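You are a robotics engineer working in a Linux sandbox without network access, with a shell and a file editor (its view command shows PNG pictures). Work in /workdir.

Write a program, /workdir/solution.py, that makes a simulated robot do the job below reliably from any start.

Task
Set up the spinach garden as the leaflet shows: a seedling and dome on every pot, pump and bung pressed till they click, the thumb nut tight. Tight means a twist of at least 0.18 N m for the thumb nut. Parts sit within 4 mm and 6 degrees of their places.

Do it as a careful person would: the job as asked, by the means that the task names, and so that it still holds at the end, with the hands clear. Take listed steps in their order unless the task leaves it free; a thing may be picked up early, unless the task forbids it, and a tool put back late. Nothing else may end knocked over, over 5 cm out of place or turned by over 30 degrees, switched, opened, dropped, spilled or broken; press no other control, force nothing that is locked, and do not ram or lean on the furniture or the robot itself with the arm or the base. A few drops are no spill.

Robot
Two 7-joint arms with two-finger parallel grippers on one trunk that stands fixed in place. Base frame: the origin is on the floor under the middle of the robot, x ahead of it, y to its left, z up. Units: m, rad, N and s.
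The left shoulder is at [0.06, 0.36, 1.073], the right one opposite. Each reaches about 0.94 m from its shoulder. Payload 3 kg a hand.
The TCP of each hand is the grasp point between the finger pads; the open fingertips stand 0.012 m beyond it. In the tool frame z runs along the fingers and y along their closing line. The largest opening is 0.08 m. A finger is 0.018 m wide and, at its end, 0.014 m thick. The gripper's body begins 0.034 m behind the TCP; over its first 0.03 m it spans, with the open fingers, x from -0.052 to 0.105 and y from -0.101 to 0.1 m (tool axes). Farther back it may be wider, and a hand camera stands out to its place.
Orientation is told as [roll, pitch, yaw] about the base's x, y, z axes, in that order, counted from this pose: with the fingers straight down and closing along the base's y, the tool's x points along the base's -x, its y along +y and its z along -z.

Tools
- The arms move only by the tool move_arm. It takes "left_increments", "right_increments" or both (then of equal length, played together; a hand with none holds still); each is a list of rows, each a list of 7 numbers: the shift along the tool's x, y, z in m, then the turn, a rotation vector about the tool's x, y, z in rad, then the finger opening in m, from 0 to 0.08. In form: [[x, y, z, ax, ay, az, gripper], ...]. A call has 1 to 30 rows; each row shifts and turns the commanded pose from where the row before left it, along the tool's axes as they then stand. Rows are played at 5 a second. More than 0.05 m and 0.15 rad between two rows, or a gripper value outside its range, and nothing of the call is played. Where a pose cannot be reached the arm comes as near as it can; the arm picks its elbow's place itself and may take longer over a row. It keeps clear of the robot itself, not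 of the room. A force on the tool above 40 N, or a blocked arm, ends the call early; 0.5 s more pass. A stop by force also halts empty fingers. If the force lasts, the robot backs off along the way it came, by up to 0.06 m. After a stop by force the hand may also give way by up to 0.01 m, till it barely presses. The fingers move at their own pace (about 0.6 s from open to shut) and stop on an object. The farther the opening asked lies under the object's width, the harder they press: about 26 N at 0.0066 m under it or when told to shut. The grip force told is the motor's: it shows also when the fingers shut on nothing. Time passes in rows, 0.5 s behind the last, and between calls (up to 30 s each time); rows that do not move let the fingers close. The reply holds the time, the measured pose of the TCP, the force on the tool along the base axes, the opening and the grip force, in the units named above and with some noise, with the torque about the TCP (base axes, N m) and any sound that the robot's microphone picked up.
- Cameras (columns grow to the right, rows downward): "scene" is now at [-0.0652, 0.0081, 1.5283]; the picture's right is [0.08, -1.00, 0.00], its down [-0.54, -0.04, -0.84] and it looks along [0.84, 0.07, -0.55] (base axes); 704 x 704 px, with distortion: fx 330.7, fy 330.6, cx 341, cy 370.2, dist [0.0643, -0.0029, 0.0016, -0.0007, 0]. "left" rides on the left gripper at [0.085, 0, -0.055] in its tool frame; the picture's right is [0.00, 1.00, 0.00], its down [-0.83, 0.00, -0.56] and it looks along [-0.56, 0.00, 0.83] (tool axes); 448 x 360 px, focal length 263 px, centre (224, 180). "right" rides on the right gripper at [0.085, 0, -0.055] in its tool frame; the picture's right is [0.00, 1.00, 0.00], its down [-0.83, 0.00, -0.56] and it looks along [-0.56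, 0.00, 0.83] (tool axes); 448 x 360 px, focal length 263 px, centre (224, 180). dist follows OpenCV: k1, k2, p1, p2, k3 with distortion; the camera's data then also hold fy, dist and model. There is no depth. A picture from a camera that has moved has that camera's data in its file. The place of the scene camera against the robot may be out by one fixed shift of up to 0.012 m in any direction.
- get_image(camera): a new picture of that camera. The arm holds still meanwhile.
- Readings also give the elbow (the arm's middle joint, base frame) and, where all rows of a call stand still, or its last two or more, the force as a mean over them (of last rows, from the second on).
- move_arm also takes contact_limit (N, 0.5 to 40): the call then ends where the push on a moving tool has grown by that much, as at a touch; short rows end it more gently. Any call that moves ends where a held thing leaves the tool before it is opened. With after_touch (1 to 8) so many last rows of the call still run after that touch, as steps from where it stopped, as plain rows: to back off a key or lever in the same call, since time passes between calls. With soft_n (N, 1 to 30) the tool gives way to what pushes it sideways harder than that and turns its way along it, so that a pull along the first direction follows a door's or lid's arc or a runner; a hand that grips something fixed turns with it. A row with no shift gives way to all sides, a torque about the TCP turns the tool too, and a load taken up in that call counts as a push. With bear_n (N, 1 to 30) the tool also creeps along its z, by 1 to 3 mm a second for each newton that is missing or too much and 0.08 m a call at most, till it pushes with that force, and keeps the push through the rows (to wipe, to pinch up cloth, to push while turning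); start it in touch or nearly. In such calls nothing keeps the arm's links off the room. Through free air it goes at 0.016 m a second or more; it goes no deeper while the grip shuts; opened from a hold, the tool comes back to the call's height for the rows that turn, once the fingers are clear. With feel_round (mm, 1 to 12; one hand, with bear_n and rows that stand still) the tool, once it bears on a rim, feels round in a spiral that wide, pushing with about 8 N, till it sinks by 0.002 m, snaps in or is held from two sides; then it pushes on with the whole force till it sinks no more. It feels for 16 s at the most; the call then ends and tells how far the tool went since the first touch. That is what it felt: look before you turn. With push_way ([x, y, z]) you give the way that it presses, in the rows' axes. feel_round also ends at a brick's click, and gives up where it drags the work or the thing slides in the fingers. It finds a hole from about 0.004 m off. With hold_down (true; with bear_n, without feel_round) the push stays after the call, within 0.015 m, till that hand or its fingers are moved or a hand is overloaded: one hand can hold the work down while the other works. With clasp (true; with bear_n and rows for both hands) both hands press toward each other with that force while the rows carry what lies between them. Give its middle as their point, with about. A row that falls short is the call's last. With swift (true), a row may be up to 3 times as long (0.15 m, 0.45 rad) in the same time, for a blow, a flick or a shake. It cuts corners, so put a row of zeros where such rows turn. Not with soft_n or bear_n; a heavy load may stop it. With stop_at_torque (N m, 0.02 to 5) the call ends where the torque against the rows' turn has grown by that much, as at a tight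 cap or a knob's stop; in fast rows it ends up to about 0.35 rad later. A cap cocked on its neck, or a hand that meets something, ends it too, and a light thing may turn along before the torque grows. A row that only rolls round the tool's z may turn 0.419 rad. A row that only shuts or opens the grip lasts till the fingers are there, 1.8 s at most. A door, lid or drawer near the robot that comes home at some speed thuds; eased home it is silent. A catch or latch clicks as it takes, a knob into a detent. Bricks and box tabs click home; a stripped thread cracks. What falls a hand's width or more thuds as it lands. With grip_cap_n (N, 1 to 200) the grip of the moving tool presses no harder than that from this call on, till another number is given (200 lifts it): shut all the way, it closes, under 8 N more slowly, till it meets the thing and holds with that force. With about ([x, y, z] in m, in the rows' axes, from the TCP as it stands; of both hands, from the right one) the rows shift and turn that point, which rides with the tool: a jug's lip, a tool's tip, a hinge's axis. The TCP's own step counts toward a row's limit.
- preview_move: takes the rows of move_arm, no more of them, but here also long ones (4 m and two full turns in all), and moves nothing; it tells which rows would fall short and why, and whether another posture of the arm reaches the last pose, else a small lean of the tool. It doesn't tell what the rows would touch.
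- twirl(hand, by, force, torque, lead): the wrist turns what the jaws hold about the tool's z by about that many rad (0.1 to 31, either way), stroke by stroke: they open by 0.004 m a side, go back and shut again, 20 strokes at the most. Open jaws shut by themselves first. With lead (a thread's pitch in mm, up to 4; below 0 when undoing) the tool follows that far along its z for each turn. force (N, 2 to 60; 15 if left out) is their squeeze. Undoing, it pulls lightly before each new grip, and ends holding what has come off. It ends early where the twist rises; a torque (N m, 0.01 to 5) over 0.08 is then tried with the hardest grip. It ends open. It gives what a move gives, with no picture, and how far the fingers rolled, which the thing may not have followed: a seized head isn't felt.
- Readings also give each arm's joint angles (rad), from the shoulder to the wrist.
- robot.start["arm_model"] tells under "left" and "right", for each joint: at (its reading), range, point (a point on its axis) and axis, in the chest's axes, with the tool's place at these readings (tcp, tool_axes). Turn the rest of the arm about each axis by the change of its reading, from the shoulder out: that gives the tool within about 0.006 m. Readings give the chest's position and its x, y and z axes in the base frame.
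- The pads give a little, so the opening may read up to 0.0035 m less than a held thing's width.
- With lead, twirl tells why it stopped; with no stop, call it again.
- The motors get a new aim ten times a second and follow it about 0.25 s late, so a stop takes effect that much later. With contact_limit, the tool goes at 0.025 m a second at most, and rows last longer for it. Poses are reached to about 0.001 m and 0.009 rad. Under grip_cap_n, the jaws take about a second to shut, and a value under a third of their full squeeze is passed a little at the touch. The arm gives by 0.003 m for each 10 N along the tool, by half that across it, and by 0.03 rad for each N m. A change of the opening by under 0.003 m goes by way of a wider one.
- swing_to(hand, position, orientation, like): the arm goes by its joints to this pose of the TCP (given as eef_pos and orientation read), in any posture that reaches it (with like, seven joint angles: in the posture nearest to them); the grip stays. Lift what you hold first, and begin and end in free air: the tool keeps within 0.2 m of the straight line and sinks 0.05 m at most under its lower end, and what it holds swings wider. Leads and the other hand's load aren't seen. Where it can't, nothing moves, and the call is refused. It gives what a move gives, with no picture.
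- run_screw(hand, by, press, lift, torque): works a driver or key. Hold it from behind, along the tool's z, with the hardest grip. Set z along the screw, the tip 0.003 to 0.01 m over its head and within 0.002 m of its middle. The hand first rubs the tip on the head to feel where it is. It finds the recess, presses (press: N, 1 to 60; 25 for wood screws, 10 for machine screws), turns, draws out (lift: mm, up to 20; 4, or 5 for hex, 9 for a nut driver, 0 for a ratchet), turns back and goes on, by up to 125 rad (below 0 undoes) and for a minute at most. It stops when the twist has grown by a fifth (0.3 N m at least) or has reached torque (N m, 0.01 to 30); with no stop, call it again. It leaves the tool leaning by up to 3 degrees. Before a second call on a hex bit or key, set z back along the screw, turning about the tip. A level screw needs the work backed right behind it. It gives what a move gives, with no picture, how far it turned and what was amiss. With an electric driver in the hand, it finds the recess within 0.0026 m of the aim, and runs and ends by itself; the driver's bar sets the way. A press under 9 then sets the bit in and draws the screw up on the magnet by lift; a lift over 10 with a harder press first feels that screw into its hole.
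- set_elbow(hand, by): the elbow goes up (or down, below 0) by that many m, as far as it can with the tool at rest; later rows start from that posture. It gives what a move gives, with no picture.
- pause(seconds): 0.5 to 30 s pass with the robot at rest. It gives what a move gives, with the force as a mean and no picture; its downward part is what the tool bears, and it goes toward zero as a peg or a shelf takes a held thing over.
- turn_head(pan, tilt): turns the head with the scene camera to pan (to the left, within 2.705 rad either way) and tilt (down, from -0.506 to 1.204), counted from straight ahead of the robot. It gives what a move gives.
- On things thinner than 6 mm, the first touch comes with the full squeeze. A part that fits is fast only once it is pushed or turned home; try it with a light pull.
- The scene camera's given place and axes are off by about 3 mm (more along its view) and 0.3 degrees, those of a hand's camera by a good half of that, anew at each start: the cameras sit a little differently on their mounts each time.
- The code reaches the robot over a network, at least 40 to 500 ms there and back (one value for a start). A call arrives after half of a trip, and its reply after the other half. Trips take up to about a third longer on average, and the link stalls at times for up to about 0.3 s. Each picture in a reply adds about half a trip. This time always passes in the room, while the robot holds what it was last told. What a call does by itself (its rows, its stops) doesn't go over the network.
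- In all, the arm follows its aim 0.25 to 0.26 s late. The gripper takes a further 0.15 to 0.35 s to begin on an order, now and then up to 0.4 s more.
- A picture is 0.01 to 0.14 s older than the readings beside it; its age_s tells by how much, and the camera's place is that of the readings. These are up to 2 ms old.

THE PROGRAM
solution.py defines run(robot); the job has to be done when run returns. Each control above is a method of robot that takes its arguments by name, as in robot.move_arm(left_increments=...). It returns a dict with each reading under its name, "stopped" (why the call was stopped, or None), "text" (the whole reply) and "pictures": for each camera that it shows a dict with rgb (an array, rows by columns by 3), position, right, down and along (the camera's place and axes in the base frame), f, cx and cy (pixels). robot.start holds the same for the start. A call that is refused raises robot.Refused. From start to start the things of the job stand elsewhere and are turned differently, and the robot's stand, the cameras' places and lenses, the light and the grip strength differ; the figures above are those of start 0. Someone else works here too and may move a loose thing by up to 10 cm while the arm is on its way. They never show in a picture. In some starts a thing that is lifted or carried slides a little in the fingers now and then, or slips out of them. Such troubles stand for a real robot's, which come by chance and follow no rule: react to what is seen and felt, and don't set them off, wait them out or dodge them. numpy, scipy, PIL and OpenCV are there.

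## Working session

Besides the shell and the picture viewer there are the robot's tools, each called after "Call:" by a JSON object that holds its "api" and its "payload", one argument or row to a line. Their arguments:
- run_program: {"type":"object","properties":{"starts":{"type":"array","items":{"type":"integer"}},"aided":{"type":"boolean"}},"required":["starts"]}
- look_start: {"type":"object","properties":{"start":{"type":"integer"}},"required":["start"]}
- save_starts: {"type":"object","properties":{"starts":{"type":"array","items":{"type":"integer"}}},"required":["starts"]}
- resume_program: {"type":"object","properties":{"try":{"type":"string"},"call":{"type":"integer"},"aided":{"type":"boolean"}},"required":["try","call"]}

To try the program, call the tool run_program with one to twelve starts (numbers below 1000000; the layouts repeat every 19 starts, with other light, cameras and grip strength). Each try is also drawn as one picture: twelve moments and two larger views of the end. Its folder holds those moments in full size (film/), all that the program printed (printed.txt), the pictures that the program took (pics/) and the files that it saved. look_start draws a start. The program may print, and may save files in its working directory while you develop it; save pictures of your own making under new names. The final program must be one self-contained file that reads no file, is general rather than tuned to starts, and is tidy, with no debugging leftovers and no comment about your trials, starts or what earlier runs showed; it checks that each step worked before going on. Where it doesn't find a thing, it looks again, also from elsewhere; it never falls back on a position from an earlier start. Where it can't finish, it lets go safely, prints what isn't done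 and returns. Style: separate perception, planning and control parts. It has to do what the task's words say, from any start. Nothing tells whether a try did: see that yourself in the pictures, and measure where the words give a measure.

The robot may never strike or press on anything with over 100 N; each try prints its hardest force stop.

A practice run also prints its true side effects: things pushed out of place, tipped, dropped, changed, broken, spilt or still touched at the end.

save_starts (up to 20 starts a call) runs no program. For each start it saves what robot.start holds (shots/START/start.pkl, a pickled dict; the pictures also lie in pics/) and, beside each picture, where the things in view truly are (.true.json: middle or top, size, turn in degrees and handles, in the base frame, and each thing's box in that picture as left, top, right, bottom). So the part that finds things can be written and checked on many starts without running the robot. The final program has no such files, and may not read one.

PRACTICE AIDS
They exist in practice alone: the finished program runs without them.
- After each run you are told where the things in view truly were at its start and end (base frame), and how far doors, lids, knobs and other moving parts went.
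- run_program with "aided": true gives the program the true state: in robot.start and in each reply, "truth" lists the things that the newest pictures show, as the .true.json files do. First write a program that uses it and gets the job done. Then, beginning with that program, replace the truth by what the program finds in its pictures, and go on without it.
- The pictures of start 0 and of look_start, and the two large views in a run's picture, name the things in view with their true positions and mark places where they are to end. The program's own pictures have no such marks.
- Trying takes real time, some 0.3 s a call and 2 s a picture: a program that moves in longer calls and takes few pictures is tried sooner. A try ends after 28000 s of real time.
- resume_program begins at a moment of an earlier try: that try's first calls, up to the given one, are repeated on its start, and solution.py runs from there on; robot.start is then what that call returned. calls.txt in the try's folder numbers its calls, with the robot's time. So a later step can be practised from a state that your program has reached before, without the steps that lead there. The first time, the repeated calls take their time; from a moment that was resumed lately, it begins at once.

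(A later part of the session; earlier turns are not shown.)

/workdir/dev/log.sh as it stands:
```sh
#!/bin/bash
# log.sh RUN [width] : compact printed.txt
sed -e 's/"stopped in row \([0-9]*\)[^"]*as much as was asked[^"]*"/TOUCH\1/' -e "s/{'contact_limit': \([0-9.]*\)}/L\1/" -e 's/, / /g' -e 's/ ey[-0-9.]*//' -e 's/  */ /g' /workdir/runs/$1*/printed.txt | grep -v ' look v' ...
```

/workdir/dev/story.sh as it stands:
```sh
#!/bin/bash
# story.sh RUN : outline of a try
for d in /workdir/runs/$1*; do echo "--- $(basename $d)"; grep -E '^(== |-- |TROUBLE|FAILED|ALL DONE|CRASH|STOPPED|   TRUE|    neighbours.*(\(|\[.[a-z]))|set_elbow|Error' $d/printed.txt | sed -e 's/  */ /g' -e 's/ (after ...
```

```bash
cd /workdir; bash dev/log.sh 046_start132 200 | sed -n '/== lamp/,$p' | tail -75
```

```text
 #377 t761.9 r 26 {'stop_at_torque': 0.1} p[731.0 14.7 980.7] o[0.009 0.0 -1.297] F[0.5 0.06 0.13] M[0.0 -0.13 0.01] w28.7/34.2 q[0.4 1.3 1.7] 
 #378 t763.8 r 1 {'grip_cap_n': 200} p[731.1 14.5 981.5] o[0.0 0.002 -1.297] F[0.14 -0.15 -0.41] M[-0.05 -0.01 -0.02] w43.3/0.0 q[0.4 1.3 1.7] 
 #379 t766.7 r 11 p[730.7 14.3 980.8] o[0.0 -0.002 2.199] F[-0.03 -0.11 0.08] M[0.01 -0.03 -0.02] w43.3/0.0 q[-0.0 1.3 -1.7] 
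 #380 t768.0 r 3 p[730.7 14.4 980.7] o[0.0 -0.002 2.197] F[-0.23 0.13 0.12] M[0.01 0.03 0.0] w43.3/0.0 q[-0.0 1.3 -1.7] 
 #381 t769.8 r 1 {'grip_cap_n': 200} p[730.6 14.4 980.8] o[0.0 -0.002 2.197] F[-0.37 -0.07 0.08] M[0.01 0.01 -0.03] w28.5/33.5 q[-0.0 1.3 -1.7] 
 #382 t775.8 r 26 {'stop_at_torque': 0.1} p[731.1 15.0 980.0] o[0.007 -0.002 -1.3] F[1.61 0.82 -0.14] M[0.12 -0.27 0.01] w28.5/34.2 q[0.4 1.3 1.7] 
 #383 t776.9 r 1 {'grip_cap_n': 200} p[730.8 14.2 980.0] o[0.0 0.0 -1.3] F[0.32 0.28 -0.27] M[0.0 0.01 0.0] w42.6/0.0 q[0.4 1.3 1.7] 
 #384 t779.9 r 11 p[731.2 14.3 981.0] o[-0.001 -0.002 2.204] F[-0.09 0.22 -0.26] M[-0.02 -0.01 0.06] w42.6/0.0 q[-0.0 1.3 -1.7] 
 #385 t781.2 r 3 p[731.2 14.3 980.8] o[-0.001 -0.002 2.203] F[0.39 0.54 0.15] M[0.0 -0.01 0.01] w42.6/0.0 q[-0.0 1.3 -1.7] 
 #386 t783.0 r 1 {'grip_cap_n': 200} p[731.5 14.4 979.9] o[-0.003 -0.002 2.203] F[-0.15 -0.02 -0.06] M[0.01 -0.03 -0.01] w28.8/33.9 q[-0.0 1.3 -1.7] 
 #387 t789.7 r 26 {'stop_at_torque': 0.1} p[731.8 14.6 980.0] o[0.005 0.002 -1.304] F[0.85 0.24 -0.09] M[0.0 -0.32 0.02] w28.8/33.9 q[0.4 1.3 1.7] 
 #388 t791.8 r 1 {'grip_cap_n': 200} p[731.8 14.6 980.3] o[-0.002 0.004 -1.303] F[0.61 -0.13 -0.42] M[0.01 -0.02 0.02] w43.0/0.1 q[0.4 1.3 1.7] 
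 #389 t794.8 r 11 p[730.8 14.5 980.3] o[0.0 0.002 2.202] F[0.1 0.09 -0.24] M[-0.04 0.02 -0.01] w43.0/0.0 q[-0.0 1.3 -1.7] 
 #390 t796.1 r 3 p[730.9 14.4 980.3] o[0.0 0.002 2.201] F[-0.04 0.02 0.01] M[0.0 0.02 0.01] w43.0/0.0 q[-0.0 1.3 -1.7] 
 #391 t798.1 r 1 {'grip_cap_n': 200} p[730.9 14.4 980.4] o[0.0 0.002 2.201] F[-0.15 -0.09 0.12] M[-0.03 0.01 -0.04] w29.0/33.8 q[-0.0 1.3 -1.7] 
 #392 t804.0 r 26 {'stop_at_torque': 0.1} p[731.3 14.6 980.0] o[0.007 0.002 -1.299] F[0.82 0.18 -0.01] M[0.0 -0.13 0.02] w28.9/33.9 q[0.4 1.3 1.7] 
 #393 t805.4 r 1 {'grip_cap_n': 200} p[731.4 14.5 980.0] o[-0.002 0.003 -1.298] F[0.26 0.17 -0.07] M[0.01 0.02 -0.01] w42.8/0.2 q[0.4 1.3 1.7] 
 #394 t808.3 r 11 p[731.0 14.1 980.3] o[0.002 0.002 2.198] F[-0.41 -0.08 -0.42] M[0.0 -0.02 0.01] w42.8/0.1 q[-0.1 1.3 -1.7] 
 #395 t809.6 r 3 p[731.0 14.1 980.1] o[0.002 0.002 2.198] F[0.05 0.1 0.15] M[-0.01 -0.02 -0.02] w42.8/0.0 q[-0.1 1.3 -1.7] 
 #396 t811.5 r 1 {'grip_cap_n': 200} p[731.0 14.1 980.1] o[0.0 0.002 2.198] F[-0.07 -0.12 1.07] M[0.01 -0.02 0.02] w28.4/34.5 q[-0.1 1.3 -1.7] 
 #397 t817.4 r 26 {'stop_at_torque': 0.1} p[731.5 14.4 979.8] o[0.009 0.002 -1.297] F[0.95 0.53 2.4] M[0.05 -0.2 0.05] w28.7/34.0 q[0.4 1.3 1.7] 
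 #398 t818.7 r 1 {'grip_cap_n': 200} p[731.2 14.4 978.4] o[0.0 0.004 -1.297] F[0.53 0.09 1.14] M[-0.02 -0.02 0.01] w43.4/0.1 q[0.4 1.3 1.7] 
 #399 t821.6 r 11 p[731.5 14.0 979.6] o[0.0 0.001 2.199] F[-0.02 -0.01 -0.29] M[0.02 0.03 0.0] w43.4/0.1 q[-0.0 1.3 -1.7] 
 #400 t823.0 r 3 p[731.5 14.1 979.6] o[0.0 0.0 2.199] F[0.1 0.15 0.11] M[0.0 -0.01 0.01] w43.4/0.0 q[-0.0 1.3 -1.7] 
 #401 t824.5 r 1 {'grip_cap_n': 200} p[731.5 14.1 979.6] o[0.0 0.001 2.199] F[-0.18 -0.01 0.01] M[0.01 0.01 0.04] w29.1/34.1 q[-0.0 1.3 -1.7] 
 #402 t827.7 r 26 {'stop_at_torque': 0.1} p[731.2 14.4 979.3] o[0.004 -0.002 0.593] F[0.5 -0.1 1.6] M[-0.03 0.04 0.02] w29.1/34.0 q[0.1 1.3 -0.1] ['stopped in row 12 (right hand): the torque grew by t
 #403 t829.3 r 4 p[731.1 14.7 979.3] o[0.002 -0.005 0.52] F[0.25 -1.58 0.25] M[-0.06 -0.04 0.1] w29.1/33.9 q[0.2 1.3 -0.1] 
 #404 t830.9 r 4 p[731.0 14.6 979.3] o[0.003 -0.007 0.442] F[0.3 -1.29 -0.06] M[0.03 0.01 0.13] w29.1/34.4 q[0.2 1.3 0.0] 
 #405 t832.5 r 4 p[731.2 14.2 979.3] o[0.005 -0.007 0.359] F[0.24 -0.91 0.15] M[0.03 -0.02 0.12] w29.1/33.9 q[0.2 1.3 0.1] 
 #406 t834.0 r 4 p[731.2 14.2 979.3] o[0.007 -0.007 0.279] F[0.02 -0.5 -0.11] M[0.02 0.0 0.16] w29.1/34.1 q[0.2 1.3 0.2] 
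 #407 t835.6 r 4 p[731.2 14.2 979.3] o[0.007 -0.007 0.204] F[-0.42 0.18 0.26] M[0.02 0.03 0.21] w29.1/34.0 q[0.2 1.3 0.2] 
 #408 t837.1 r 4 p[731.2 14.3 979.3] o[0.007 -0.009 0.126] F[0.01 -0.07 -0.09] M[0.03 0.01 0.29] w29.1/34.2 q[0.2 1.3 0.3] 
 #409 t838.2 r 2 p[731.2 14.3 979.3] o[0.007 -0.009 0.124] F[-0.43 -0.04 0.02] M[0.02 -0.02 0.19] w29.1/34.4 q[0.2 1.3 0.3] 
 #410 t839.8 r 4 p[730.6 14.4 979.3] o[0.005 -0.002 0.047] F[0.82 0.27 0.15] M[-0.04 -0.01 0.24] w29.1/34.2 q[0.2 1.3 0.4] 
 #411 t841.3 r 4 p[731.0 14.2 979.3] o[0.005 -0.002 -0.038] F[-0.46 1.35 0.23] M[0.05 0.0 0.25] w29.0/34.0 q[0.2 1.3 0.5] 
 #412 t842.9 r 4 p[731.0 14.3 979.3] o[0.003 -0.001 -0.122] F[-0.7 1.5 0.26] M[-0.02 0.01 0.08] w28.5/34.3 q[0.2 1.3 0.5] 
 #413 t844.5 r 4 p[730.7 14.4 979.3] o[0.003 -0.004 -0.197] F[0.01 2.25 0.09] M[0.08 -0.03 0.31] w28.4/34.2 q[0.2 1.3 0.6] 
 #414 t845.6 r 2 p[730.7 14.4 979.3] o[0.005 -0.004 -0.199] F[-0.2 2.56 0.09] M[0.05 0.0 0.28] w28.4/34.0 q[0.2 1.3 0.6] 
tight 0.0 0.28
 #415 t847.4 r 5 p[730.8 13.9 979.3] o[0.005 -0.002 -0.159] F[-0.5 -0.02 0.18] M[0.01 0.03 0.03] w28.4/33.9 q[0.2 1.3 0.6] 
 fit lamp: [665.8 11.9 937.3] y1.7 t3.3 d[ 3.6 -0.7 -2.4] m0.72 v0.32
 #417 t849.3 r 4 p[730.6 14.0 979.3] o[0.005 -0.003 -0.129] F[-0.31 -0.04 -0.19] M[-0.01 -0.01 0.0] w28.4/33.9 q[0.2 1.3 0.5] 
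 fit lamp: [666.6 10.9 938. ] y2.3 t2.8 d[ 4.5 -1.7 -1.7] m0.90 v0.32
 #419 t851.0 r 3 p[731.3 14.2 979.3] o[0.005 0.0 -0.112] F[-1.1 0.02 0.37] M[-0.01 0.09 0.03] w28.4/33.8 q[0.2 1.3 0.5] 
 fit lamp: [665.4 10.3 938.5] y3.0 t2.8 d[ 3.2 -2.3 -1.2] m0.74 v0.33
 #421 t852.7 r 1 {'grip_cap_n': 200} p[731.1 14.1 979.3] o[0.005 -0.002 -0.112] F[-0.32 -0.03 0.07] M[-0.01 0.0 -0.02] w43.4/0.0 q[0.2 1.3 0.5] 
 #422 t854.1 r 3 p[731.3 14.3 1019.5] o[0.003 -0.002 -0.112] F[0.8 1.1 0.5] M[-0.03 0.05 0.0] w43.4/0.1 q[0.2 1.4 0.5] 
 fit thumb nut: [729. 14.3 959.4] y2.0 t0.0 d[-1.2 0.3 0. ] m0.52 v1.00
seen thumb nut [-1.2 0.3 0. ] 0.0 0.52 1.0
 #424 t859.4 r 19 p[671.9 -264.8 1029.5] o[-0.006 0.002 1.571] F[-0.08 -0.13 -0.16] M[-0.01 -0.02 0.0] w80.1/0.0 q[0.0 1.0 -1.4] 
== review (after call 424)
 #425 t864.2 r 18 p[595.0 8.0 1037.6] o[0.004 -0.307 0.003] F[0.29 0.33 -0.09] M[-0.05 0.01 0.0] w80.1/0.1 q[-0.2 0.7 0.8] 
 fit tank with its deck: [640.2 12.1 740. ] y1.9 t0.0 d[-4.5 0.2 -0. ] m0.87 v0.27
 search r7 0.4s tank with its deck: [640.1 12.2 740. ] y1.9 t0.0 d[-4.6 0.2 -0. ] m0.89 v0.29
 fit level stick: [602.1 87.7 763.5] y1.9 t0.0 d[2.4 1.8 0. ] m0.52 v0.55
seen level stick [2.4 1.8 0. ] 0.0 0.52 0.55
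 fit bung: [609.1 -64.1 806.2] y1.9 t0.0 d[ 4.5 -0.1 0. ] m0.98 v1.00
seen bung [ 4.5 -0.1 0. ] 0.0 0.98 1.0
 fit dome: [661. 96.5 816.9] y1.9 t0.0 d[ 3.6 -0.3 -0. ] m0.78 v0.83
seen dome 1 [ 3.6 -0.3 -0. ] 0.0 0.78 0.83
 fit dome: [662.9 41.2 816.9] y1.9 t0.0 d[ 3.6 0.4 -0. ] m0.74 v0.90
seen dome 2 [ 3.6 0.4 -0. ] 0.0 0.74 0.9
 fit dome: [661.4 -15.9 816.9] y1.9 t0.0 d[ 0.3 -0.7 0. ] m0.60 v0.90
seen dome 3 [ 0.3 -0.7 0. ] 0.0 0.6 0.9
 fit dome: [666.5 -72. 816.9] y1.9 t0.0 d[ 3.6 -0.9 0. ] m0.65 v0.87
seen dome 4 [ 3.6 -0.9 0. ] 0.0 0.65 0.87
 fit thumb nut: [726.4 14.1 959.4] y1.9 t0.0 d[-0.7 -0.9 -0. ] m0.86 v1.00
seen thumb nut [-0.7 -0.9 -0. ] 0.0 0.86 1.0
 fit lamp: [662.9 12.5 939.2] y1.2 t1.7 d[ 5.3 -0.3 -0.5] m0.96 v0.80
seen lamp [ 3.8 -0.3 -2.2] 1.7 0.96 0.8
 #427 t870.0 r 18 p[672.3 -264.8 1031.0] o[-0.006 -0.007 1.573] F[0.12 -0.23 0.15] M[-0.03 0.03 -0.04] w80.1/0.1 q[0.1 1.0 -1.5] 
ALL DONE
The garden is set up.
========================================================================================================================================================================================================
tight 0.0 0.28 #414; ALL DONE #427
```

```bash
cd /workdir; ls runs/046_start132 runs/046_start132/film | head -150 | tr '\n' ' '
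```

```text
runs/046_start132: calls.txt film film.png pics printed.txt solution.py state_bung.json state_deck.json state_dome1.json state_dome2.json state_dome3.json state_dome4.json state_lamp.json state_levelstick.json state_post.json state_pot1.json state_pot2.json state_pot3.json state_pot4.json state_pump.json state_seedling1.json state_seedling2.json state_seedling3.json state_seedling4.json state_thumbnut.json v003l.json v003l.png v010l.json v010l.png v013r.json v013r.png v017r.json v017r.png v019r.json v019r.png v021r.json v021r.png v027r.json v027r.png v029l.json v029l.png v033l.json v033l.png v035l.json v035l.png v037l.json v037l.png v038r.json v038r.png v043l.json v043l.png v046r.json v046r.png v050r.json v050r.png v052r.json v052r.png v054r.json v054r.png v058r.json v058r.png v064r.json v064r.png v066r.json v066r.png v070r.json v070r.png v072r.json v072r.png v074r.json v074r.png v080r.json v080r.png v082r.json v082r.png v086r.json v086r.png v088r.json v088r.png v090r.json v090r.png v095r.json v095r.png v097r.json v097r.png v101r.json v101r.png v103r.json v103r.png v105r.json v105r.png v110r.json v110r.png v112r.json v112r.png v116r.json v116r.png v118r.json v118r.png v120r.json v120r.png v125r.json v125r.png v127r.json v127r.png v131r.json v131r.png v133r.json v133r.png v135r.json v135r.png v140r.json v140r.png v142r.json v142r.png v146r.json v146r.png v148r.json v148r.png v150r.json v150r.png v155r.json v155r.png v157r.json v157r.png v161r.json v161r.png v163r.json v163r.png v165r.json v165r.png v170r.json v170r.png v172r.json v172r.png v176r.json v176r.png v178r.json v178r.png v180r.json v180r.png v185r.json v185r.png v187r.json v187r.png v191r.json v191r.png v193r.json v193r.png 
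```

```bash
cd /workdir; bash dev/log.sh 046_start130 170 | sed -n '/#2[0-9] /,/#45 /p' | head -60; echo ......; bash dev/log.sh 046_start133 170 | sed -n '/#203 /,/#213 /p' | head -40; echo ......; bash dev/log.sh 046_start136 170 | sed -n '/#150 /,/#159 /p' | head -40
```

```text
 #20 t44.9 r 3 p[813.9 -388.0 900.1] o[0.002 -0.002 -0.023] F[0.0 -0.4 -0.2] M[0.01 0.01 0.01] w24.0/0.1 q[0.1 1.1 -0.1] 
-- hover #20 [-0.02 0. 0. ] z 44 w 9.8 part [ 814.1 -387. 748. ] y-1.4 t0.0 [False 0 0]
 #21 t46.7 r 6 p[813.5 -387.8 824.7] o[0.002 -0.002 -0.023] F[0.24 0.12 -0.65] M[0.01 0.0 -0.01] w24.0/0.0 q[0.1 0.9 -0.1] 
 fit pump: [ 814.6 -387. 748. ] y-1.9 t0.0 d[ 0.5 -0. -0. ] m0.87 v1.00
 fallen1 pump: [ 814.6 -387. 748. ] y-1.9 t0.0 d[ 0. -0. -0.] m0.87 v1.00
 #23 t47.6 r 1 p[814.1 -387.7 812.1] o[0.002 -0.003 -0.032] F[-0.1 0.1 0.1] M[-0.01 -0.03 -0.03] w24.0/0.0 q[0.1 0.9 -0.1] 
 #24 t49.4 r 6 L3.0 p[814.8 -387.0 791.0] o[0.002 -0.003 -0.032] F[0.2 0.3 0.9] M[-0.05 0.01 0.05] w24.0/0.0 q[0.1 0.9 -0.1] 
 #25 t50.9 r 1 {'grip_cap_n': 200} p[814.7 -387.0 791.2] o[0.002 -0.002 -0.032] F[-0.03 0.26 0.0] M[0.02 0.05 0.01] w8.9/28.7 q[0.1 0.9 -0.1] 
 fit pump: [ 815.1 -386.7 747.6] y-1.7 t1.4 d[ 0.4 -0.1 -0. ] m0.97 v0.57
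 #27 t52.0 r 2 p[814.7 -387.0 806.6] o[0.002 -0.002 -0.032] F[-0.1 0.0 -0.8] M[0.03 0.02 0.03] w8.9/29.1 q[0.1 0.9 -0.1] 
 rest 0.98 42
 #29 t57.6 r 23 p[611.3 14.0 876.7] o[0.002 -0.004 -0.042] F[-0.04 0.13 -0.39] M[-0.02 -0.01 0.01] w8.9/28.3 q[0.0 0.8 0.6] 
 rest 0.95 42
 fit tank: [646.2 13.9 740. ] y-2.6 t0.0 d[-0.8 0.2 -0. ] m0.85 v0.66
 search r7 0.3s tank: [646.2 13.9 740. ] y-2.6 t0.0 d[-0.8 0.2 -0. ] m0.85 v0.66
 #31 t59.5 r 4 p[609.7 15.1 811.3] o[0.002 -0.004 -0.042] F[-1.0 0.5 -0.8] M[0.02 0.01 -0.02] w8.9/29.2 q[0.0 0.7 0.6] 
 #32 t63.6 r 21 L3.0 p[610.3 15.2 791.5] o[0.002 -0.004 -0.042] F[1.2 0.2 -1.4] M[0.0 -0.04 -0.02] w8.9/28.5 q[0.0 0.7 0.6] ['heard: snap' TOUCH17]
gap pump 0.3
 #33 t64.7 r 1 {'grip_cap_n': 200} p[610.1 15.2 792.5] o[0.002 -0.004 -0.042] F[0.42 0.12 -0.62] M[-0.03 -0.01 0.01] w24.2/0.1 q[0.0 0.7 0.6] 
 #34 t66.0 r 3 p[610.4 14.0 834.7] o[0.002 -0.004 -0.042] F[-0.6 0.5 1.0] M[0.02 -0.03 0.0] w24.2/0.0 q[0.0 0.7 0.6] 
 #35 t71.3 r 22 p[672.7 -263.1 1030.7] o[0.003 -0.002 1.573] F[-0.2 -0.19 -0.08] M[-0.04 0.02 -0.01] w80.2/0.0 q[-0.0 1.1 -1.4] 
 fit pump: [610.2 10.3 748. ] y-2.0 t0.0 d[-0. -5.2 0. ] m0.72 v0.90
seen pump [-0. -5.2 0. ] 0.0 0.72 0.9
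TROUBLE pump it does not sit in its place
 #37 t72.2 r 1 p[672.9 -262.1 1060.5] o[0.003 -0.002 1.573] F[0.3 0.0 -0.6] M[0.01 0.04 0.01] w80.2/0.0 q[-0.0 1.1 -1.4] 
-- hover #37 [-0.05 -0. -0. ] z 44 w 9.8 part [610.2 15.5 748. ] y-2.6 t0.0 [False 0 0]
 #38 t78.4 r 23 p[611.0 15.2 825.2] o[-0.002 0.004 -0.049] F[-0.11 0.25 -0.84] M[0.0 0.0 -0.01] w24.1/0.0 q[-0.0 0.7 0.7] 
 fit pump: [609.3 15.5 748. ] y-2.9 t0.0 d[-0.9 -0. -0. ] m0.79 v0.44
 search r7 0.1s pump: [609.3 15.5 748. ] y-2.9 t0.0 d[-0.9 -0. -0. ] m0.79 v0.44
 fallen1 pump: [609.3 15.5 748. ] y-2.9 t0.0 d[-0. -0. -0.] m0.78 v0.44
 #40 t79.4 r 1 p[610.1 15.3 812.3] o[-0.002 0.004 -0.047] F[0.1 0.1 0.4] M[0.02 -0.03 -0.01] w24.1/0.0 q[-0.0 0.7 0.7] 
 #41 t81.1 r 6 L3.0 p[609.4 14.8 791.6] o[-0.002 0.004 -0.049] F[-0.1 0.1 0.0] M[0.03 0.01 0.02] w24.1/0.1 q[-0.0 0.7 0.7] 
 #42 t82.3 r 1 {'grip_cap_n': 200} p[609.5 14.8 791.6] o[0.0 -0.002 -0.056] F[-0.4 -0.04 0.04] M[-0.02 0.01 0.01] w9.0/29.1 q[-0.0 0.7 0.7] ['heard: pop']
 fit pump: [609.5 15.2 747.5] y-2.8 t0.0 d[0. 0. 0.] m0.00 v0.00
 #44 t83.5 r 5 L3.0 p[609.4 15.1 791.9] o[0.0 -0.004 -0.056] F[-0.9 0.0 -0.2] M[0.03 -0.04 0.01] w9.0/28.9 q[-0.0 0.7 0.7] ['heard: snap' TOUCH3]
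gap pump 0.3
 #45 t84.7 r 1 {'grip_cap_n': 200} p[609.4 15.1 791.9] o[0.0 -0.004 -0.056] F[0.07 -0.15 -0.03] M[0.0 0.04 -0.01] w24.1/0.0 q[-0.0 0.7 0.7] 
......
 #203 t394.2 r 15 p[655.2 -65.1 904.5] o[-0.002 -0.003 1.548] F[0.18 -0.05 -0.15] M[0.0 0.0 0.04] w22.3/11.4 q[-0.0 0.8 -1.1] 
 rest 1.0 10
 fit tank with its deck: [638.5 21.4 740. ] y-1.5 t0.0 d[0.3 0.4 0. ] m0.92 v0.47
 search r7 0.4s tank with its deck: [638.5 21.4 740. ] y-1.5 t0.0 d[0.3 0.4 0. ] m0.92 v0.47
 fit pot: [655.8 -63.7 781.8] y-1.5 t0.0 d[-0.5 -0.6 0. ] m0.83 v0.79
 #205 t396.3 r 1 p[654.5 -64.4 896.6] o[-0.002 0.002 1.541] F[-0.2 0.1 0.1] M[0.02 -0.01 0.0] w22.3/11.4 q[-0.0 0.8 -1.1] 
 #206 t403.1 r 30 L3.0 p[654.2 -64.4 841.7] o[-0.002 0.002 1.541] F[-0.6 -0.2 0.3] M[-0.02 0.01 0.0] w22.3/11.4 q[-0.0 0.7 -1.1] [TOUCH29]
gap seedling 4 0.9
 #207 t404.3 r 1 {'grip_cap_n': 200} p[654.2 -64.4 841.7] o[-0.002 0.002 1.541] F[-0.05 0.19 -0.19] M[0.03 -0.01 -0.03] w37.5/0.1 q[-0.0 0.7 -1.1] 
 #208 t405.7 r 3 p[654.2 -64.6 898.7] o[-0.002 0.002 1.539] F[-0.1 -0.2 -0.5] M[0.01 0.01 -0.01] w37.5/0.0 q[-0.0 0.8 -1.1] 
 fit seedling: [655.5 -64.1 784.8] y-1.5 t0.0 d[-0.2 -0.5 -0. ] m0.39 v0.65
seen seedling 4 [-0.2 -0.5 -0. ] 0.0 0.39 0.65
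TROUBLE seedling 4 it does not sit in its place
 #210 t407.4 r 1 p[653.0 -64.7 928.4] o[-0.002 0.002 1.541] F[0.6 -0.2 0.1] M[-0.03 0.03 0.01] w37.5/0.0 q[-0.0 0.9 -1.1] 
-- hover #210 [ 1.54 -0. 0. ] z 56 w 24.0 part [655.8 -63.7 784.8] y-1.5 t0.0 [False 0 0]
 #211 t409.5 r 6 p[654.3 -63.6 887.6] o[-0.002 0.002 1.541] F[0.23 -0.1 -0.41] M[-0.03 -0.01 0.01] w37.5/0.1 q[-0.0 0.8 -1.1] 
 fit seedling: [655.8 -64.3 784.8] y-1.5 t0.0 d[-0. -0.6 -0. ] m0.42 v0.62
 search r7 0.1s seedling: [653.8 -66. 784.8] y-1.5 t0.0 d[-2. -2.3 -0. ] m0.62 v0.60
 fallen1 seedling: [653.7 -66. 784.8] y-1.5 t0.0 d[-0. -0. -0.] m0.62 v0.60
 #213 t411.2 r 1 p[652.6 -65.7 876.5] o[-0.002 0.002 1.541] F[-0.3 -0.8 -0.4] M[0.02 0.0 0.0] w37.5/0.0 q[-0.0 0.8 -1.1] 
......
```

```bash
cd /workdir; cat src/c_perception.py
```

```text
# =============================================================================
# Perception
# =============================================================================

# The hand camera in the tool frame: its axes are the picture's right, down and along.
CAMERA = Pose([0.085, 0, -0.0558], np.array([[0, -0.8269, -0.5624], [1, 0, 0], [0, -0.5624, 0.8269]]))
# Dark outline of one finger pad in the tool frame, with the fingers wide open.
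PAD_OUTLINE = MM * np.array([
    (9, 38.66, 9.05), (9, 49.62, 9.03), (9, 49.21, -5.46), (-9, 48.27, -5.77), (-9, 40.39, -5.58), (-9, 40.22, 0.97)])
WIDE_OPEN = 0.08

# How loosely a fit may move a pose: shifts along, and turns about, x, y and z.
ON_LEVEL = np.array([0.02, 0.02, 1e-6, 1e-6, 1e-6, 0.1])
ANY_WAY = np.array([0.01, 0.01, 0.01, 0.1, 0.1, 0.1])
IN_PADS = np.array([0.004, 0.001, 0.004, 0.02, 0.1, 0.05])
FINGERS_PLAY = np.array([0.0002, 0.0005, 0.0002, 0.005, 0.002, 0.005])
SLIDING = np.array([0.0007, 0.0005, 0.002, 0.005, 0.03, 0.005])
SPINNING = np.array([0.0007, 0.0005, 0.002, 0.005, 0.03, 0.1])
ON_TENON = np.array([0.005, 0.005, 0.0003, 0.03, 0.03, 0.05])
SURE = 0.55     # share of an outline that has to match for a thing to count as seen

COLOURS = {
    "black": lambda r, g, b, level: max(r, g, b) < 0.62 * level,
    "pale": lambda r, g, b, level: r + g + b > 1.7 * level and b > 0.45 * max(r, g),
    "green": lambda r, g, b, level: g > 0.95 * r and g > 1.6 * b,
    "blue": lambda r, g, b, level: b > 1.25 * r,
    "red": lambda r, g, b, level: r > 1.9 * g,
    "brown": lambda r, g, b, level: r > 1.08 * g and g < 0.8 * level,
}


def covered(points, eye, covers):
    """Which points lie behind one of the covers, each a shape and its pose."""
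    hidden = np.zeros(len(points), bool)
    sight = unit(points - eye)
    for shape, pose in covers:
        near = ~hidden & (np.linalg.norm(np.cross(sight, pose @ shape.middle - eye), axis=1) < shape.radius)
        if near.any():
            back = pose.inverse()
            hidden[near] = shape.hides(back @ points[near], back @ eye)
    return hidden


class View:
    """One picture of a hand camera, with the camera's place in the base frame."""

    BINS = 8

    def __init__(self, picture, opening, mount):
        left, _, right = np.linalg.svd(np.array([picture[axis] for axis in ("right", "down", "along")]).T)
        told = Pose(picture["position"], left @ right)
        self.tool = told @ CAMERA.inverse()
        self.camera = told @ mount
        self.focal = float(picture["f"])
        self.centre = np.array([picture["cx"], picture["cy"]]) - 0.5
        self.rgb = np.asarray(picture["rgb"])
        self.image = cv2.GaussianBlur(self.rgb.astype(np.float32), (0, 0), 0.7)
        self.size = np.array(self.image.shape[1::-1])
        self.level = float(np.median(self.image[..., 1]))
        self.clear = self.mask_fingers(opening)
        self.responses = None

    def project(self, points):
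        local = (points - self.camera.p) @ self.camera.R
        return local[..., :2] / np.maximum(local[..., 2:], 0.005) * self.focal + self.centre

    def mask_fingers(self, opening):
        clear = np.zeros(self.image.shape[:2], np.uint8)
        clear[3:-3, 3:-3] = 1
        pad = [(y, z) for y in (-2, 15.5) for z in (-7, 10.5)]
        shank = [(6, -5), (15.5, -5), (18, -35), (32, -35)]
        for side in (-1, 1):
            for section in (pad, shank):
                corners = [(x * MM, side * (opening / 2 + y * MM), z * MM) for x in (-10, 10) for y, z in section]
                pixels = np.round(self.project(self.tool @ corners)).astype(np.int32)
                cv2.fillConvexPoly(clear, cv2.convexHull(pixels), 0)
        return clear

    def shows(self, pixels):
        column, row = np.moveaxis(np.clip(np.round(pixels), 0, self.size - 1).astype(int), -1, 0)
        return self.clear[row, column] > 0

    def edge_pixels(self, points, directions):
        """Pixels of edge points, and the edges' normals in the picture."""
        pixels = self.project(points)
        along = self.project(points + 0.1 * MM * directions) - pixels
        along /= np.linalg.norm(along, axis=1, keepdims=True) + 1e-12
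        return pixels, np.c_[-along[:, 1], along[:, 0]]

    def nearest_edges(self, pixels, normals, reach):
        """For each pixel: how far along its normal an edge lies, and how plain it is (0 to 1)."""
        if len(pixels) == 0:
            return np.zeros(0), np.zeros(0)
        steps = np.arange(-reach - 1, reach + 1.01, 0.5)
        along = np.c_[-normals[:, 1], normals[:, 0]]
        profile = 0
        for side in (-1, 0, 1):
            grid = (pixels[:, None] + normals[:, None] * steps[:, None] + side * along[:, None]).astype(np.float32)
            profile = profile + cv2.remap(self.image, grid[..., 0], grid[..., 1], cv2.INTER_LINEAR,
                                          borderMode=cv2.BORDER_REPLICATE) / 3
        slope = np.linalg.norm(profile[:, 2:] - profile[:, :-2], axis=2)
        steps, inner = steps[1:-1], slope[:, 1:-1]
        peaks = (inner >= slope[:, 2:]) & (inner >= slope[:, :-2])
        merit = np.where(peaks, np.sqrt(inner) * np.exp(-(steps[1:-1] / reach) ** 2), 0)
        rows, best = np.arange(len(pixels)), merit.argmax(1) + 1
        before, peak, after = (slope[rows, best + shift] for shift in (-1, 0, 1))
        offsets = steps[best] + np.clip(0.25 * (before - after) / np.minimum(before - 2 * peak + after, -1e-6), -1, 1)
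        contrast = peak / (profile[rows, best + 1].mean(1) + 25)
        return offsets, np.where(merit.max(1) > 0, np.clip((contrast - 0.02) / 0.05, 0, 1), 0)

    @classmethod
    def bins_of(cls, normals):
        return np.round(np.arctan2(normals[:, 1], normals[:, 0]) * cls.BINS / np.pi).astype(int) % cls.BINS

    def edge_responses(self):
        """For each of some normal directions: how plain an edge runs near each pixel."""
        if self.responses is None:
            gx, gy = (cv2.Sobel(self.image, cv2.CV_32F, *order, scale=1 / 8) for order in ((1, 0), (0, 1)))
            scale = self.image.mean(2) + 25
            angles = np.arange(self.BINS) * np.pi / self.BINS
            slopes = [np.linalg.norm(np.cos(a) * gx + np.sin(a) * gy, axis=2) / scale for a in angles]
            self.responses = []
            for index, slope in enumerate(slopes):
                plain = np.clip((slope - 2 * slopes[index - self.BINS // 2] - 0.01) / 0.06, 0, 1)
                spread = cv2.GaussianBlur(cv2.dilate(plain, np.ones((3, 3))), (0, 0), 1.2)
                self.responses.append(np.where(self.clear, spread, 0.25))
            self.responses = np.array(self.responses, np.float32)
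        return self.responses

    def uncovered(self, points, covers):
        """Which points lie in the picture, behind neither the fingers nor one of the covering shapes."""
        seen = self.shows(self.project(points))
        seen[seen] = ~covered(points[seen], self.camera.p, covers)
        return seen

    def has_colour(self, shape, pose, covers=(), hidden=False):
        """Whether the shape's colour shows where the pose puts it; `hidden` is the answer if that is out of sight."""
        if shape.colour is None:
            return True
        spots = pose @ shape.spots
        pixels = np.round(self.project(spots[self.uncovered(spots, covers)])).astype(int)
        if len(pixels) == 0:
            return hidden
        return bool(COLOURS[shape.colour](*np.median(self.image[pixels[:, 1], pixels[:, 0]], axis=0), self.level))


class Sighting:
    """A fitted pose, the share of its outline that the picture bears out, and the share that is in view.

    Its merit is low as well where only the edges of one direction match, as on any straight thing.
    """

    def __init__(self, pose, match=0.0, in_view=0.0, crosswise=1.0):
        self.pose, self.match, self.in_view = pose, match, in_view
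        self.merit = match * min(1.0, 0.4 + in_view) * min(1.0, 0.5 + crosswise)


def merit(sighting):
    return sighting.merit


def robust_step(slopes, offsets, weights, leeway, drift, reach):
    """Least-squares step that brings model edges onto picture edges, held back by the leeway."""
    step = np.zeros(len(leeway))
    for _ in range(5):
        trust = weights / (1 + ((offsets - slopes @ step) / (0.3 * reach)) ** 2)
        normal = slopes.T @ (slopes * trust[:, None]) + np.diag(leeway ** -2.0)
        step = np.linalg.solve(normal, slopes.T @ (trust * offsets) - drift / leeway ** 2)
    return step


def visible_outline(view, shape, pose, covers=()):
    """Edge points and directions of a shape in the base frame, and the share of them in view."""
    points, directions = shape.outline(pose.inverse() @ view.camera.p)
    points, directions = pose @ points, directions @ pose.R.T
    seen = view.uncovered(points, covers)
    return points[seen], directions[seen], float(seen.mean()) if len(seen) else 0.0


def edge_equations(view, shape, pose, covers, axes, reach):
    """For each edge point in view: how it moves with the pose, how far its edge is, how plain; and the share in view."""
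    points, directions, in_view = visible_outline(view, shape, pose, covers)
    if len(points) < 12:
        return np.zeros((0, 6)), np.zeros(0), np.zeros(0), in_view
    pixels, normals = view.edge_pixels(points, directions)
    motions = [np.tile(axis, (len(points), 1)) for axis in axes.R.T] + [np.cross(axis, points - axes.p) for axis in axes.R.T]
    slopes = np.array([((view.project(points + 1e-6 * m) - pixels) * normals).sum(1) / 1e-6 for m in motions]).T
    if shape.is_round:
        spin = axes.R.T @ pose.R[:, 2]
        slopes[:, 3:] -= np.outer(slopes[:, 3:] @ spin, spin)
    return slopes, *view.nearest_edges(pixels, normals, reach), in_view


def fit(view, shape, pose, leeway=ON_LEVEL, frame=None, covers=(), reaches=(5, 3, 2, 1.5), also=()):
    """Refines a pose on the edges in a view, and `also` in others; `covers` are shapes that may stand in front."""
    frame = frame or Pose(pose.p)
    start, drift = pose, np.zeros(6)
    for reach in reaches:
        *columns, in_view = zip(*[edge_equations(one, shape, pose, covers, frame @ Pose(drift[:3]), reach) for one in (view, *also)])
        slopes, offsets, weights = (np.concatenate(column) for column in columns)
        if len(offsets) == 0:
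            return Sighting(pose)
        step = robust_step(slopes, offsets, weights, leeway, drift, reach)
        drift = drift + step
        pose = start.nudged(drift, frame)
    found = np.minimum(2 * weights, 1) * (np.abs(offsets - slopes @ step) < 0.9)
    lengthwise = np.abs(slopes[:, :3] @ frame.R.T @ pose.R[:, 2]) < 0.15 * np.linalg.norm(slopes[:, :3], axis=1)
    return Sighting(pose, float(found.mean()), max(in_view), float(found[~lengthwise].sum() / max(1, (~lengthwise).sum())))


def fit_fallen(views, shape, pose, covers):
    """A pose refined on some views: in the attitude given, or in another if that fits much better."""
    level = fit(views[0], shape, pose, covers=covers, also=views[1:])
    if len(views) == 1:
        return level
    free = fit(views[0], shape, pose, ANY_WAY, covers=covers, reaches=(8, 5, 3, 2, 2, 1.5), also=views[1:])
    lowest = [(sighting.pose @ shape.hull)[:, 2].min() for sighting in (free, level)]
    sunk = lowest[0] < min(lowest[1], TABLE + TRAY_LEVEL) - 3 * MM
    return free if free.match > level.match + 0.12 and not sunk else level


def outline_scores(view, shape, pose, shifts, covers=()):
    """How well the picture's edges agree with the shape at each of some shifts of its pose."""
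    points, directions = shape.outline(pose.inverse() @ view.camera.p)
    points, directions = pose @ points, directions @ pose.R.T
    seen = ~covered(points, view.camera.p, covers)
    points, directions = points[seen], directions[seen]
    if len(points) == 0:
        return np.zeros(len(shifts))
    stride = max(1, len(points) // 120)
    points, directions = points[::stride], directions[::stride]
    bins = View.bins_of(view.edge_pixels(points, directions)[1])
    local, steps = (np.float32(v @ view.camera.R).T for v in (points - view.camera.p, shifts))
    scale = np.float32(view.focal) / np.maximum(local[2] + steps[2][:, None], np.float32(0.005))
    column, row = (np.clip((local[k] + steps[k][:, None]) * scale + np.float32(view.centre[k] + 0.5),
                           0, int(view.size[k]) - 1).astype(np.int32) for k in (0, 1))
    return view.edge_responses()[bins, row, column].mean(1)


def search(view, shape, guess, radius, turn=0.0, covers=(), ground=None, keep=4):
    """Sightings of a shape within a radius and a turn of a guess, the best first.

    They have the guess's tilt, and its height unless a ground is given for them to rest on.
    """
    pitch = 2.5 * np.linalg.norm(guess @ shape.middle - view.camera.p) / view.focal
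    extent = np.abs((shape.hull @ guess.R.T)[:, :2]).max()
    count = int(turn * extent / pitch / 1.5)
    tiles = int(np.ceil(radius / max(0.045 if ground else 0.03, extent)))
    half = radius / tiles
    offsets = np.linspace(-half, half, 2 * int(np.ceil(half / pitch)) + 1)
    middles = (2 * np.arange(tiles) + 1 - tiles) * half
    level_shifts = np.array([(x, y, 0) for x in offsets for y in offsets])
    hits = []
    for x, y in itertools.product(middles, middles):
        for yaw in np.linspace(-turn, turn, 2 * count + 1) if count else [0.0]:
            pose = Pose(guess.p + (x, y, 0), rotation(z=yaw) @ guess.R)
            shifts = ground.rest(shape, pose, level_shifts) if ground else level_shifts
            scores = outline_scores(view, shape, pose, shifts, () if ground else covers)
            hits += [(scores[i], pose.moved(*shifts[i])) for i in np.argsort(-scores)[:12]]
    marks = shape.hull[:: len(shape.hull) // 8]
    tried, found = [], []
    for _, pose in sorted(hits, key=lambda hit: -hit[0]):
        pixels = view.project(pose @ marks)
        if all(np.linalg.norm(pixels - other, axis=1).max() > 6 for other in tried) and view.has_colour(shape, pose, covers):
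            tried.append(pixels)
            found.append(fit(view, shape, pose, covers=covers))
            if len(found) == keep:
                break
    return sorted(found, key=merit, reverse=True)


def is_vacant(shape, pose, things):
    """Whether no other part of its kind is known to be where a part is seen."""
    return all(np.linalg.norm(pose @ shape.middle - other @ shape.middle) > 20 * MM for kind, other in things if kind is shape)


def lying_tilt(shape):
    return QUARTER - {POT: 0.27, STICK: 0.09}.get(shape, 0)


def attitudes(shape, rare):
    """The ways in which a dropped part may come to rest, each with how far it may be turned: upright or on its
    side, or else the rare ones: propped up on something, or upside down."""
    if shape in (DECK, LAMP):
        slants = [(x, 0) for x in (-0.33, -0.15, 0.15, 0.33)] + [(0, y) for y in (-0.45, -0.2, 0.2, 0.45)]
        return [(rotation(x, y), 0.4) for x, y in slants] if rare else [(rotation(), 0.9)]
    if rare:
        tilts = (0.2, 0.45, 0.9, 1.15, 1.35, 1.8) if shape is POST else (0.45, 1.0, 2.0)
        return [(rotation(y=np.pi), 0)] * (shape in STANDS_ON_ITS_HEAD) + [(rotation(y=tilt), np.pi) for tilt in tilts]
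    sides = [rotation(y=lying_tilt(shape))] + [rotation(x=QUARTER)] * (shape is PUMP)
    return [(rotation(), {PUMP: QUARTER, POST: QUARTER / 2}.get(shape, 0))] + [(side, np.pi) for side in sides]


def locate(view, shape, guess, covers=(), plain=0.8):
    """Sighting of a thing that is where it was thought to be, or very near."""
    found = [fit(view, shape, guess, covers=covers)]
    if found[0].match < plain:
        found += search(view, shape, guess, 0.007, 0.0 if shape.is_round else 0.04, covers)
    return max(found, key=merit)


def turn_to_nozzle(views, pose, covers):
    """The pump's body looks alike from four sides; of those poses, the one at which the nozzle shows."""
    def evidence(pump):
        return sum(view.has_colour(NOZZLE, pump, [*covers, (PUMP_BULK, pump)], hidden=0.4) for view in views)

    middle = Pose(PUMP_BULK.middle)
    poses = [pose @ Pose(middle.p, rotation(y=turn * QUARTER)) @ middle.inverse() for turn in range(4)]
    return max((pump for pump in poses if pump.R[2, 2] > -0.8), key=evidence, default=pose)


def locate_astray(view, overviews, shape, guess, covers):
    """Sighting from close by of a part that may have fallen; where it is not plain, the overviews help."""
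    guesses = [turn_to_nozzle([view, *overviews], guess, covers) if shape is PUMP else guess]
    if shape in STANDS_ON_ITS_HEAD and np.sin(guess.tilt) < 0.3:
        guesses.append(guess @ Pose(2 * shape.middle, rotation(y=np.pi)))
    near = max((locate(view, shape, pose, covers) for pose in guesses), key=lambda sighting: sighting.match)
    joint = fit_fallen([view, *overviews], shape, near.pose, covers)
    return near if near.match > joint.match + 0.15 * (near.match < 0.8) or near.match < 0.35 else joint


class Imprint:
    """The edges of a part as the hand camera saw them when it was grasped; they move only if the part slides."""

    def __init__(self, view, shape, grip, covers=()):
        pose = fit(view, shape, view.tool @ grip, IN_PADS, view.tool, covers).pose
        points, directions, _ = visible_outline(view, shape, pose, covers)
        pixels, normals = view.edge_pixels(points, directions)
        offsets, weights = view.nearest_edges(pixels, normals, 2)
        telling = (weights > 0.7) & (np.abs(normals[:, 1]) > 0.5)
        self.pixels, self.normals = (pixels + offsets[:, None] * normals)[telling], normals[telling]

    def holds(self, view):
        """Whether those edges are still there, give or take the fingers' sideways play."""
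        if len(self.pixels) < 4:
            return False
        shares = []
        for play in (0, -1, 1):
            offsets, weights = view.nearest_edges(self.pixels + (play, 0), self.normals, 2)
            shares.append(np.mean((np.abs(offsets) < 1) & (weights > 0.2)))
        print("    rest", round(max(shares), 2), len(self.pixels))  # DEV
        return max(shares) > 0.66


def slid_grip(view, shape, grip, least):
    """The pose in the tool frame of a part that has slid down or swung in the fingers; None if it shows no such change.

    The pump may also have spun about its round nozzle.
    """
    held = view.tool @ grip
    shifts = np.array([(0, 0, -z) for z in np.arange(-3, 35 if shape is POST else 14, 0.6) * MM])
    swings = np.arange(-0.3, 0.301, 0.01 if shape.radius > 0.06 else 0.03)
    spins, leeway = (np.arange(-0.3, 0.301, 0.06), SPINNING) if shape is PUMP else ([0], SLIDING)
    hits = []
    for swing, spin in itertools.product(swings, spins):
        pose = held.nudged(np.array([0, 0, 0, 0, swing, spin]), view.tool)
        scores = outline_scores(view, shape, pose, shifts)
        hits.append((scores.max(), pose.moved(*shifts[scores.argmax()])))
    hits.sort(key=lambda hit: -hit[0])
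    best = max((fit(view, shape, pose, leeway, view.tool, reaches=(3, 2, 1.5)) for _, pose in hits[:6]), key=merit)
    unmoved = fit(view, shape, held, FINGERS_PLAY, view.tool, reaches=(2, 1.5))
    print("    slid", np.round((best.pose.p - held.p) * 1000, 1), round(turn_between(best.pose, held), 3), round(best.merit, 2), round(unmoved.merit, 2))  # DEV
    moved = np.linalg.norm(best.pose.p - held.p) > 2 * MM or turn_between(best.pose, held) > 0.04
    return view.tool.inverse() @ best.pose if moved and best.merit > max(least, unmoved.merit + 0.15) else None


def mount_from_fingers(picture, opening):
    """How a hand camera sits on its mount, from where its wide open finger pads show; None if unclear."""
    edges = [line_samples(*(np.array(ends) + [0, (opening - WIDE_OPEN) / 2, 0]) * [1, side, 1], spacing=0.6 * MM, most=14)
             for side in (-1, 1) for ends in zip(PAD_OUTLINE, PAD_OUTLINE[1:])]
    view = View(picture, opening, Pose())
    told = view.camera
    points = view.tool @ np.vstack([edge[0][2:-2] for edge in edges])
    directions = np.vstack([edge[1][2:-2] for edge in edges]) @ view.tool.R.T
    normals = view.edge_pixels(points, directions)[1]

    def pixels_at(drift):
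        view.camera = told @ Pose(drift[:3], rotation(*drift[3:]))
        return view.project(points)

    def darkness(drift):
        pixels = pixels_at(drift)
        inward = normals * np.sign((points - view.tool.p) @ view.tool.R[:, 1])[:, None]
        sides = [np.clip(pixels + 2 * way * inward, 0, view.size - 1).astype(int) for way in (-1, 1)]
        outer, inner = (view.image[side[:, 1], side[:, 0]].sum(1) + 30 for side in sides)
        return np.minimum(np.log(outer / inner), 0.6).mean()

    across, along = np.arange(-5, 5.1) * MM, np.arange(-7, 7.1) * MM
    drift = max((np.array([x, y, z, 0, 0, 0]) for x in across for y in across for z in along), key=darkness)
    leeway = np.array([0.003, 0.003, 0.003, 0.0005, 0.0005, 0.002])
    for reach in (3, 2, 1.5):
        pixels = pixels_at(drift)
        offsets, weights = view.nearest_edges(pixels, normals, reach)
        slopes = np.array([((pixels_at(drift + 1e-6 * e) - pixels) * normals).sum(1) / 1e-6 for e in np.eye(6)]).T
        step = robust_step(slopes, offsets, weights, leeway, drift, reach)
        drift = drift + step
    if np.mean((weights > 0.5) & (np.abs(offsets - slopes @ step) < 0.7)) < 0.7:
        return None
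    return Pose(drift[:3], rotation(*drift[3:]))
```

```bash
cd /workdir; bash dev/story.sh 046_start136 170 | head -20;  bash dev/log.sh 046_start136 170 | grep -B8 -A22 'TROUBLE seedling 1' | cut -c1-150 | head -60
```

```text
--- 046_start136
== seedling 1 #140
-- hover #140 [ 1.57 -0. 0. ] z 56 w 24.0 part [ 685.9 -174. 748. ] y-0.1 t0.0 [False, 0, 0]
TROUBLE seedling 1 it does not sit in its place
-- hover #156 [ 1.6 -0. -0. ] z 56 w 24.0 part [671.2 100.3 784.8] y1.9 t0.0 [False, 0, 0]
== review #421
ALL DONE
 fit pot: [671.2 100.3 781.8] y1.9 t0.0 d[ 0.2 -0.4 0. ] m0.83 v0.78
 #151 t259.8 r 1 p[671.9 99.9 894.5] o[-0.003 0.002 1.592] F[-0.5 0.1 0.2] M[0.04 0.01 -0.02] w22.6/11.5 q[-0.2 1.1 -0.9] 
 #152 t266.3 r 30 L3.0 p[671.6 100.8 841.8] o[-0.003 0.002 1.592] F[1.0 0.0 -0.2] M[-0.01 0.01 0.01] w22.6/11.3 q[-0.2 1.0 -0.9] [TOUCH29]
gap seedling 1 1.3
 #153 t267.3 r 1 {'grip_cap_n': 200} p[671.6 100.8 841.8] o[-0.003 0.004 1.592] F[-0.17 -0.21 0.0] M[0.02 -0.01 -0.01] w37.6/0.1 q[-0.2 1.0 -0.9] 
 #154 t268.5 r 3 p[671.1 100.2 899.0] o[-0.003 0.002 1.592] F[1.0 0.1 0.1] M[0.0 -0.02 0.02] w37.6/0.1 q[-0.2 1.1 -0.9] 
 fit seedling: [671.3 99.6 784.8] y1.9 t0.0 d[ 0.1 -0.8 0. ] m0.50 v0.65
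seen seedling 1 [ 0.1 -0.8 0. ] 0.0 0.5 0.65
TROUBLE seedling 1 it does not sit in its place
 #156 t269.5 r 1 p[670.7 99.9 927.9] o[-0.003 0.002 1.592] F[0.1 0.1 -0.4] M[-0.01 0.0 0.02] w37.6/0.0 q[-0.2 1.2 -0.9] 
-- hover #156 [ 1.6 -0. -0. ] z 56 w 24.0 part [671.2 100.3 784.8] y1.9 t0.0 [False 0 0]
 #157 t271.4 r 6 p[671.1 99.7 886.8] o[0.0 -0.003 1.601] F[0.01 0.05 -0.32] M[0.01 -0.01 -0.03] w37.6/0.0 q[-0.2 1.1 -0.9] 
 fit seedling: [671.5 99.5 784.8] y1.9 t0.0 d[ 0.4 -0.9 -0. ] m0.60 v0.62
 search r7 0.1s seedling: [671.4 102.1 784.8] y1.9 t0.0 d[0.2 1.7 0. ] m0.66 v0.69
 fallen1 seedling: [671.4 102.1 784.8] y1.9 t0.0 d[0. 0. 0.] m0.67 v0.69
 #159 t272.5 r 1 p[672.3 101.5 875.3] o[0.0 -0.003 1.601] F[0.0 -0.8 0.1] M[0.0 0.0 -0.01] w37.6/0.1 q[-0.2 1.1 -0.9] 
 #160 t274.9 r 9 L3.0 p[672.8 102.0 840.6] o[0.0 -0.003 1.601] F[-0.4 -0.9 0.3] M[0.0 -0.04 -0.01] w37.6/0.0 q[-0.2 1.0 -0.9] 
 #161 t276.5 r 1 {'grip_cap_n': 12} p[672.0 101.9 840.9] o[0.0 -0.003 1.601] F[-0.15 0.09 0.01] M[0.0 0.03 -0.01] w23.0/12.0 q[-0.2 1.0 -0.9] 
 fit seedling: [671.4 104. 786. ] y1.9 t3.9 d[-0.4 1.9 1.8] m0.77 v0.24
 #163 t277.9 r 5 L3.0 p[673.0 102.3 841.0] o[0.0 -0.003 1.601] F[0.1 -0.7 0.1] M[-0.01 0.03 -0.02] w23.0/11.5 q[-0.2 1.0 -0.9] [TOUCH3]
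gap seedling 1 0.1
 #164 t279.1 r 1 {'grip_cap_n': 200} p[671.9 102.0 841.1] o[0.0 -0.003 1.601] F[0.38 -0.4 0.19] M[0.0 -0.03 0.01] w37.8/0.1 q[-0.2 1.0 -0.9] 
 #165 t280.3 r 3 p[672.4 101.8 897.0] o[0.0 -0.003 1.601] F[0.2 0.5 -0.6] M[-0.04 -0.02 0.04] w37.8/0.0 q[-0.2 1.1 -0.9] 
 fit seedling: [671.7 101.7 784.8] y1.9 t0.0 d[ 0.3 -0.4 0. ] m0.59 v0.71
seen seedling 1 [ 0.3 -0.4 0. ] 0.0 0.59 0.71
== review (after call 166)
 #167 t285.1 r 19 p[604.3 14.2 959.8] o[0.003 -0.298 0.003] F[0.14 -0.24 -0.28] M[0.01 0.02 0.0] w79.6/0.1 q[-0.2 0.6 0.8] 
 fit tank with its deck: [653.5 16.4 740. ] y2.0 t0.0 d[-0.3 0.2 -0. ] m0.90 v0.60
 search r7 0.4s tank with its deck: [653.5 16.4 740. ] y2.0 t0.0 d[-0.3 0.2 -0. ] m0.90 v0.60
 fit level stick: [613.6 89.6 763.5] y1.9 t0.0 d[ 0.3 -0.2 -0. ] m1.00 v0.53
seen level stick [ 0.3 -0.2 -0. ] 0.0 1.0 0.53
```

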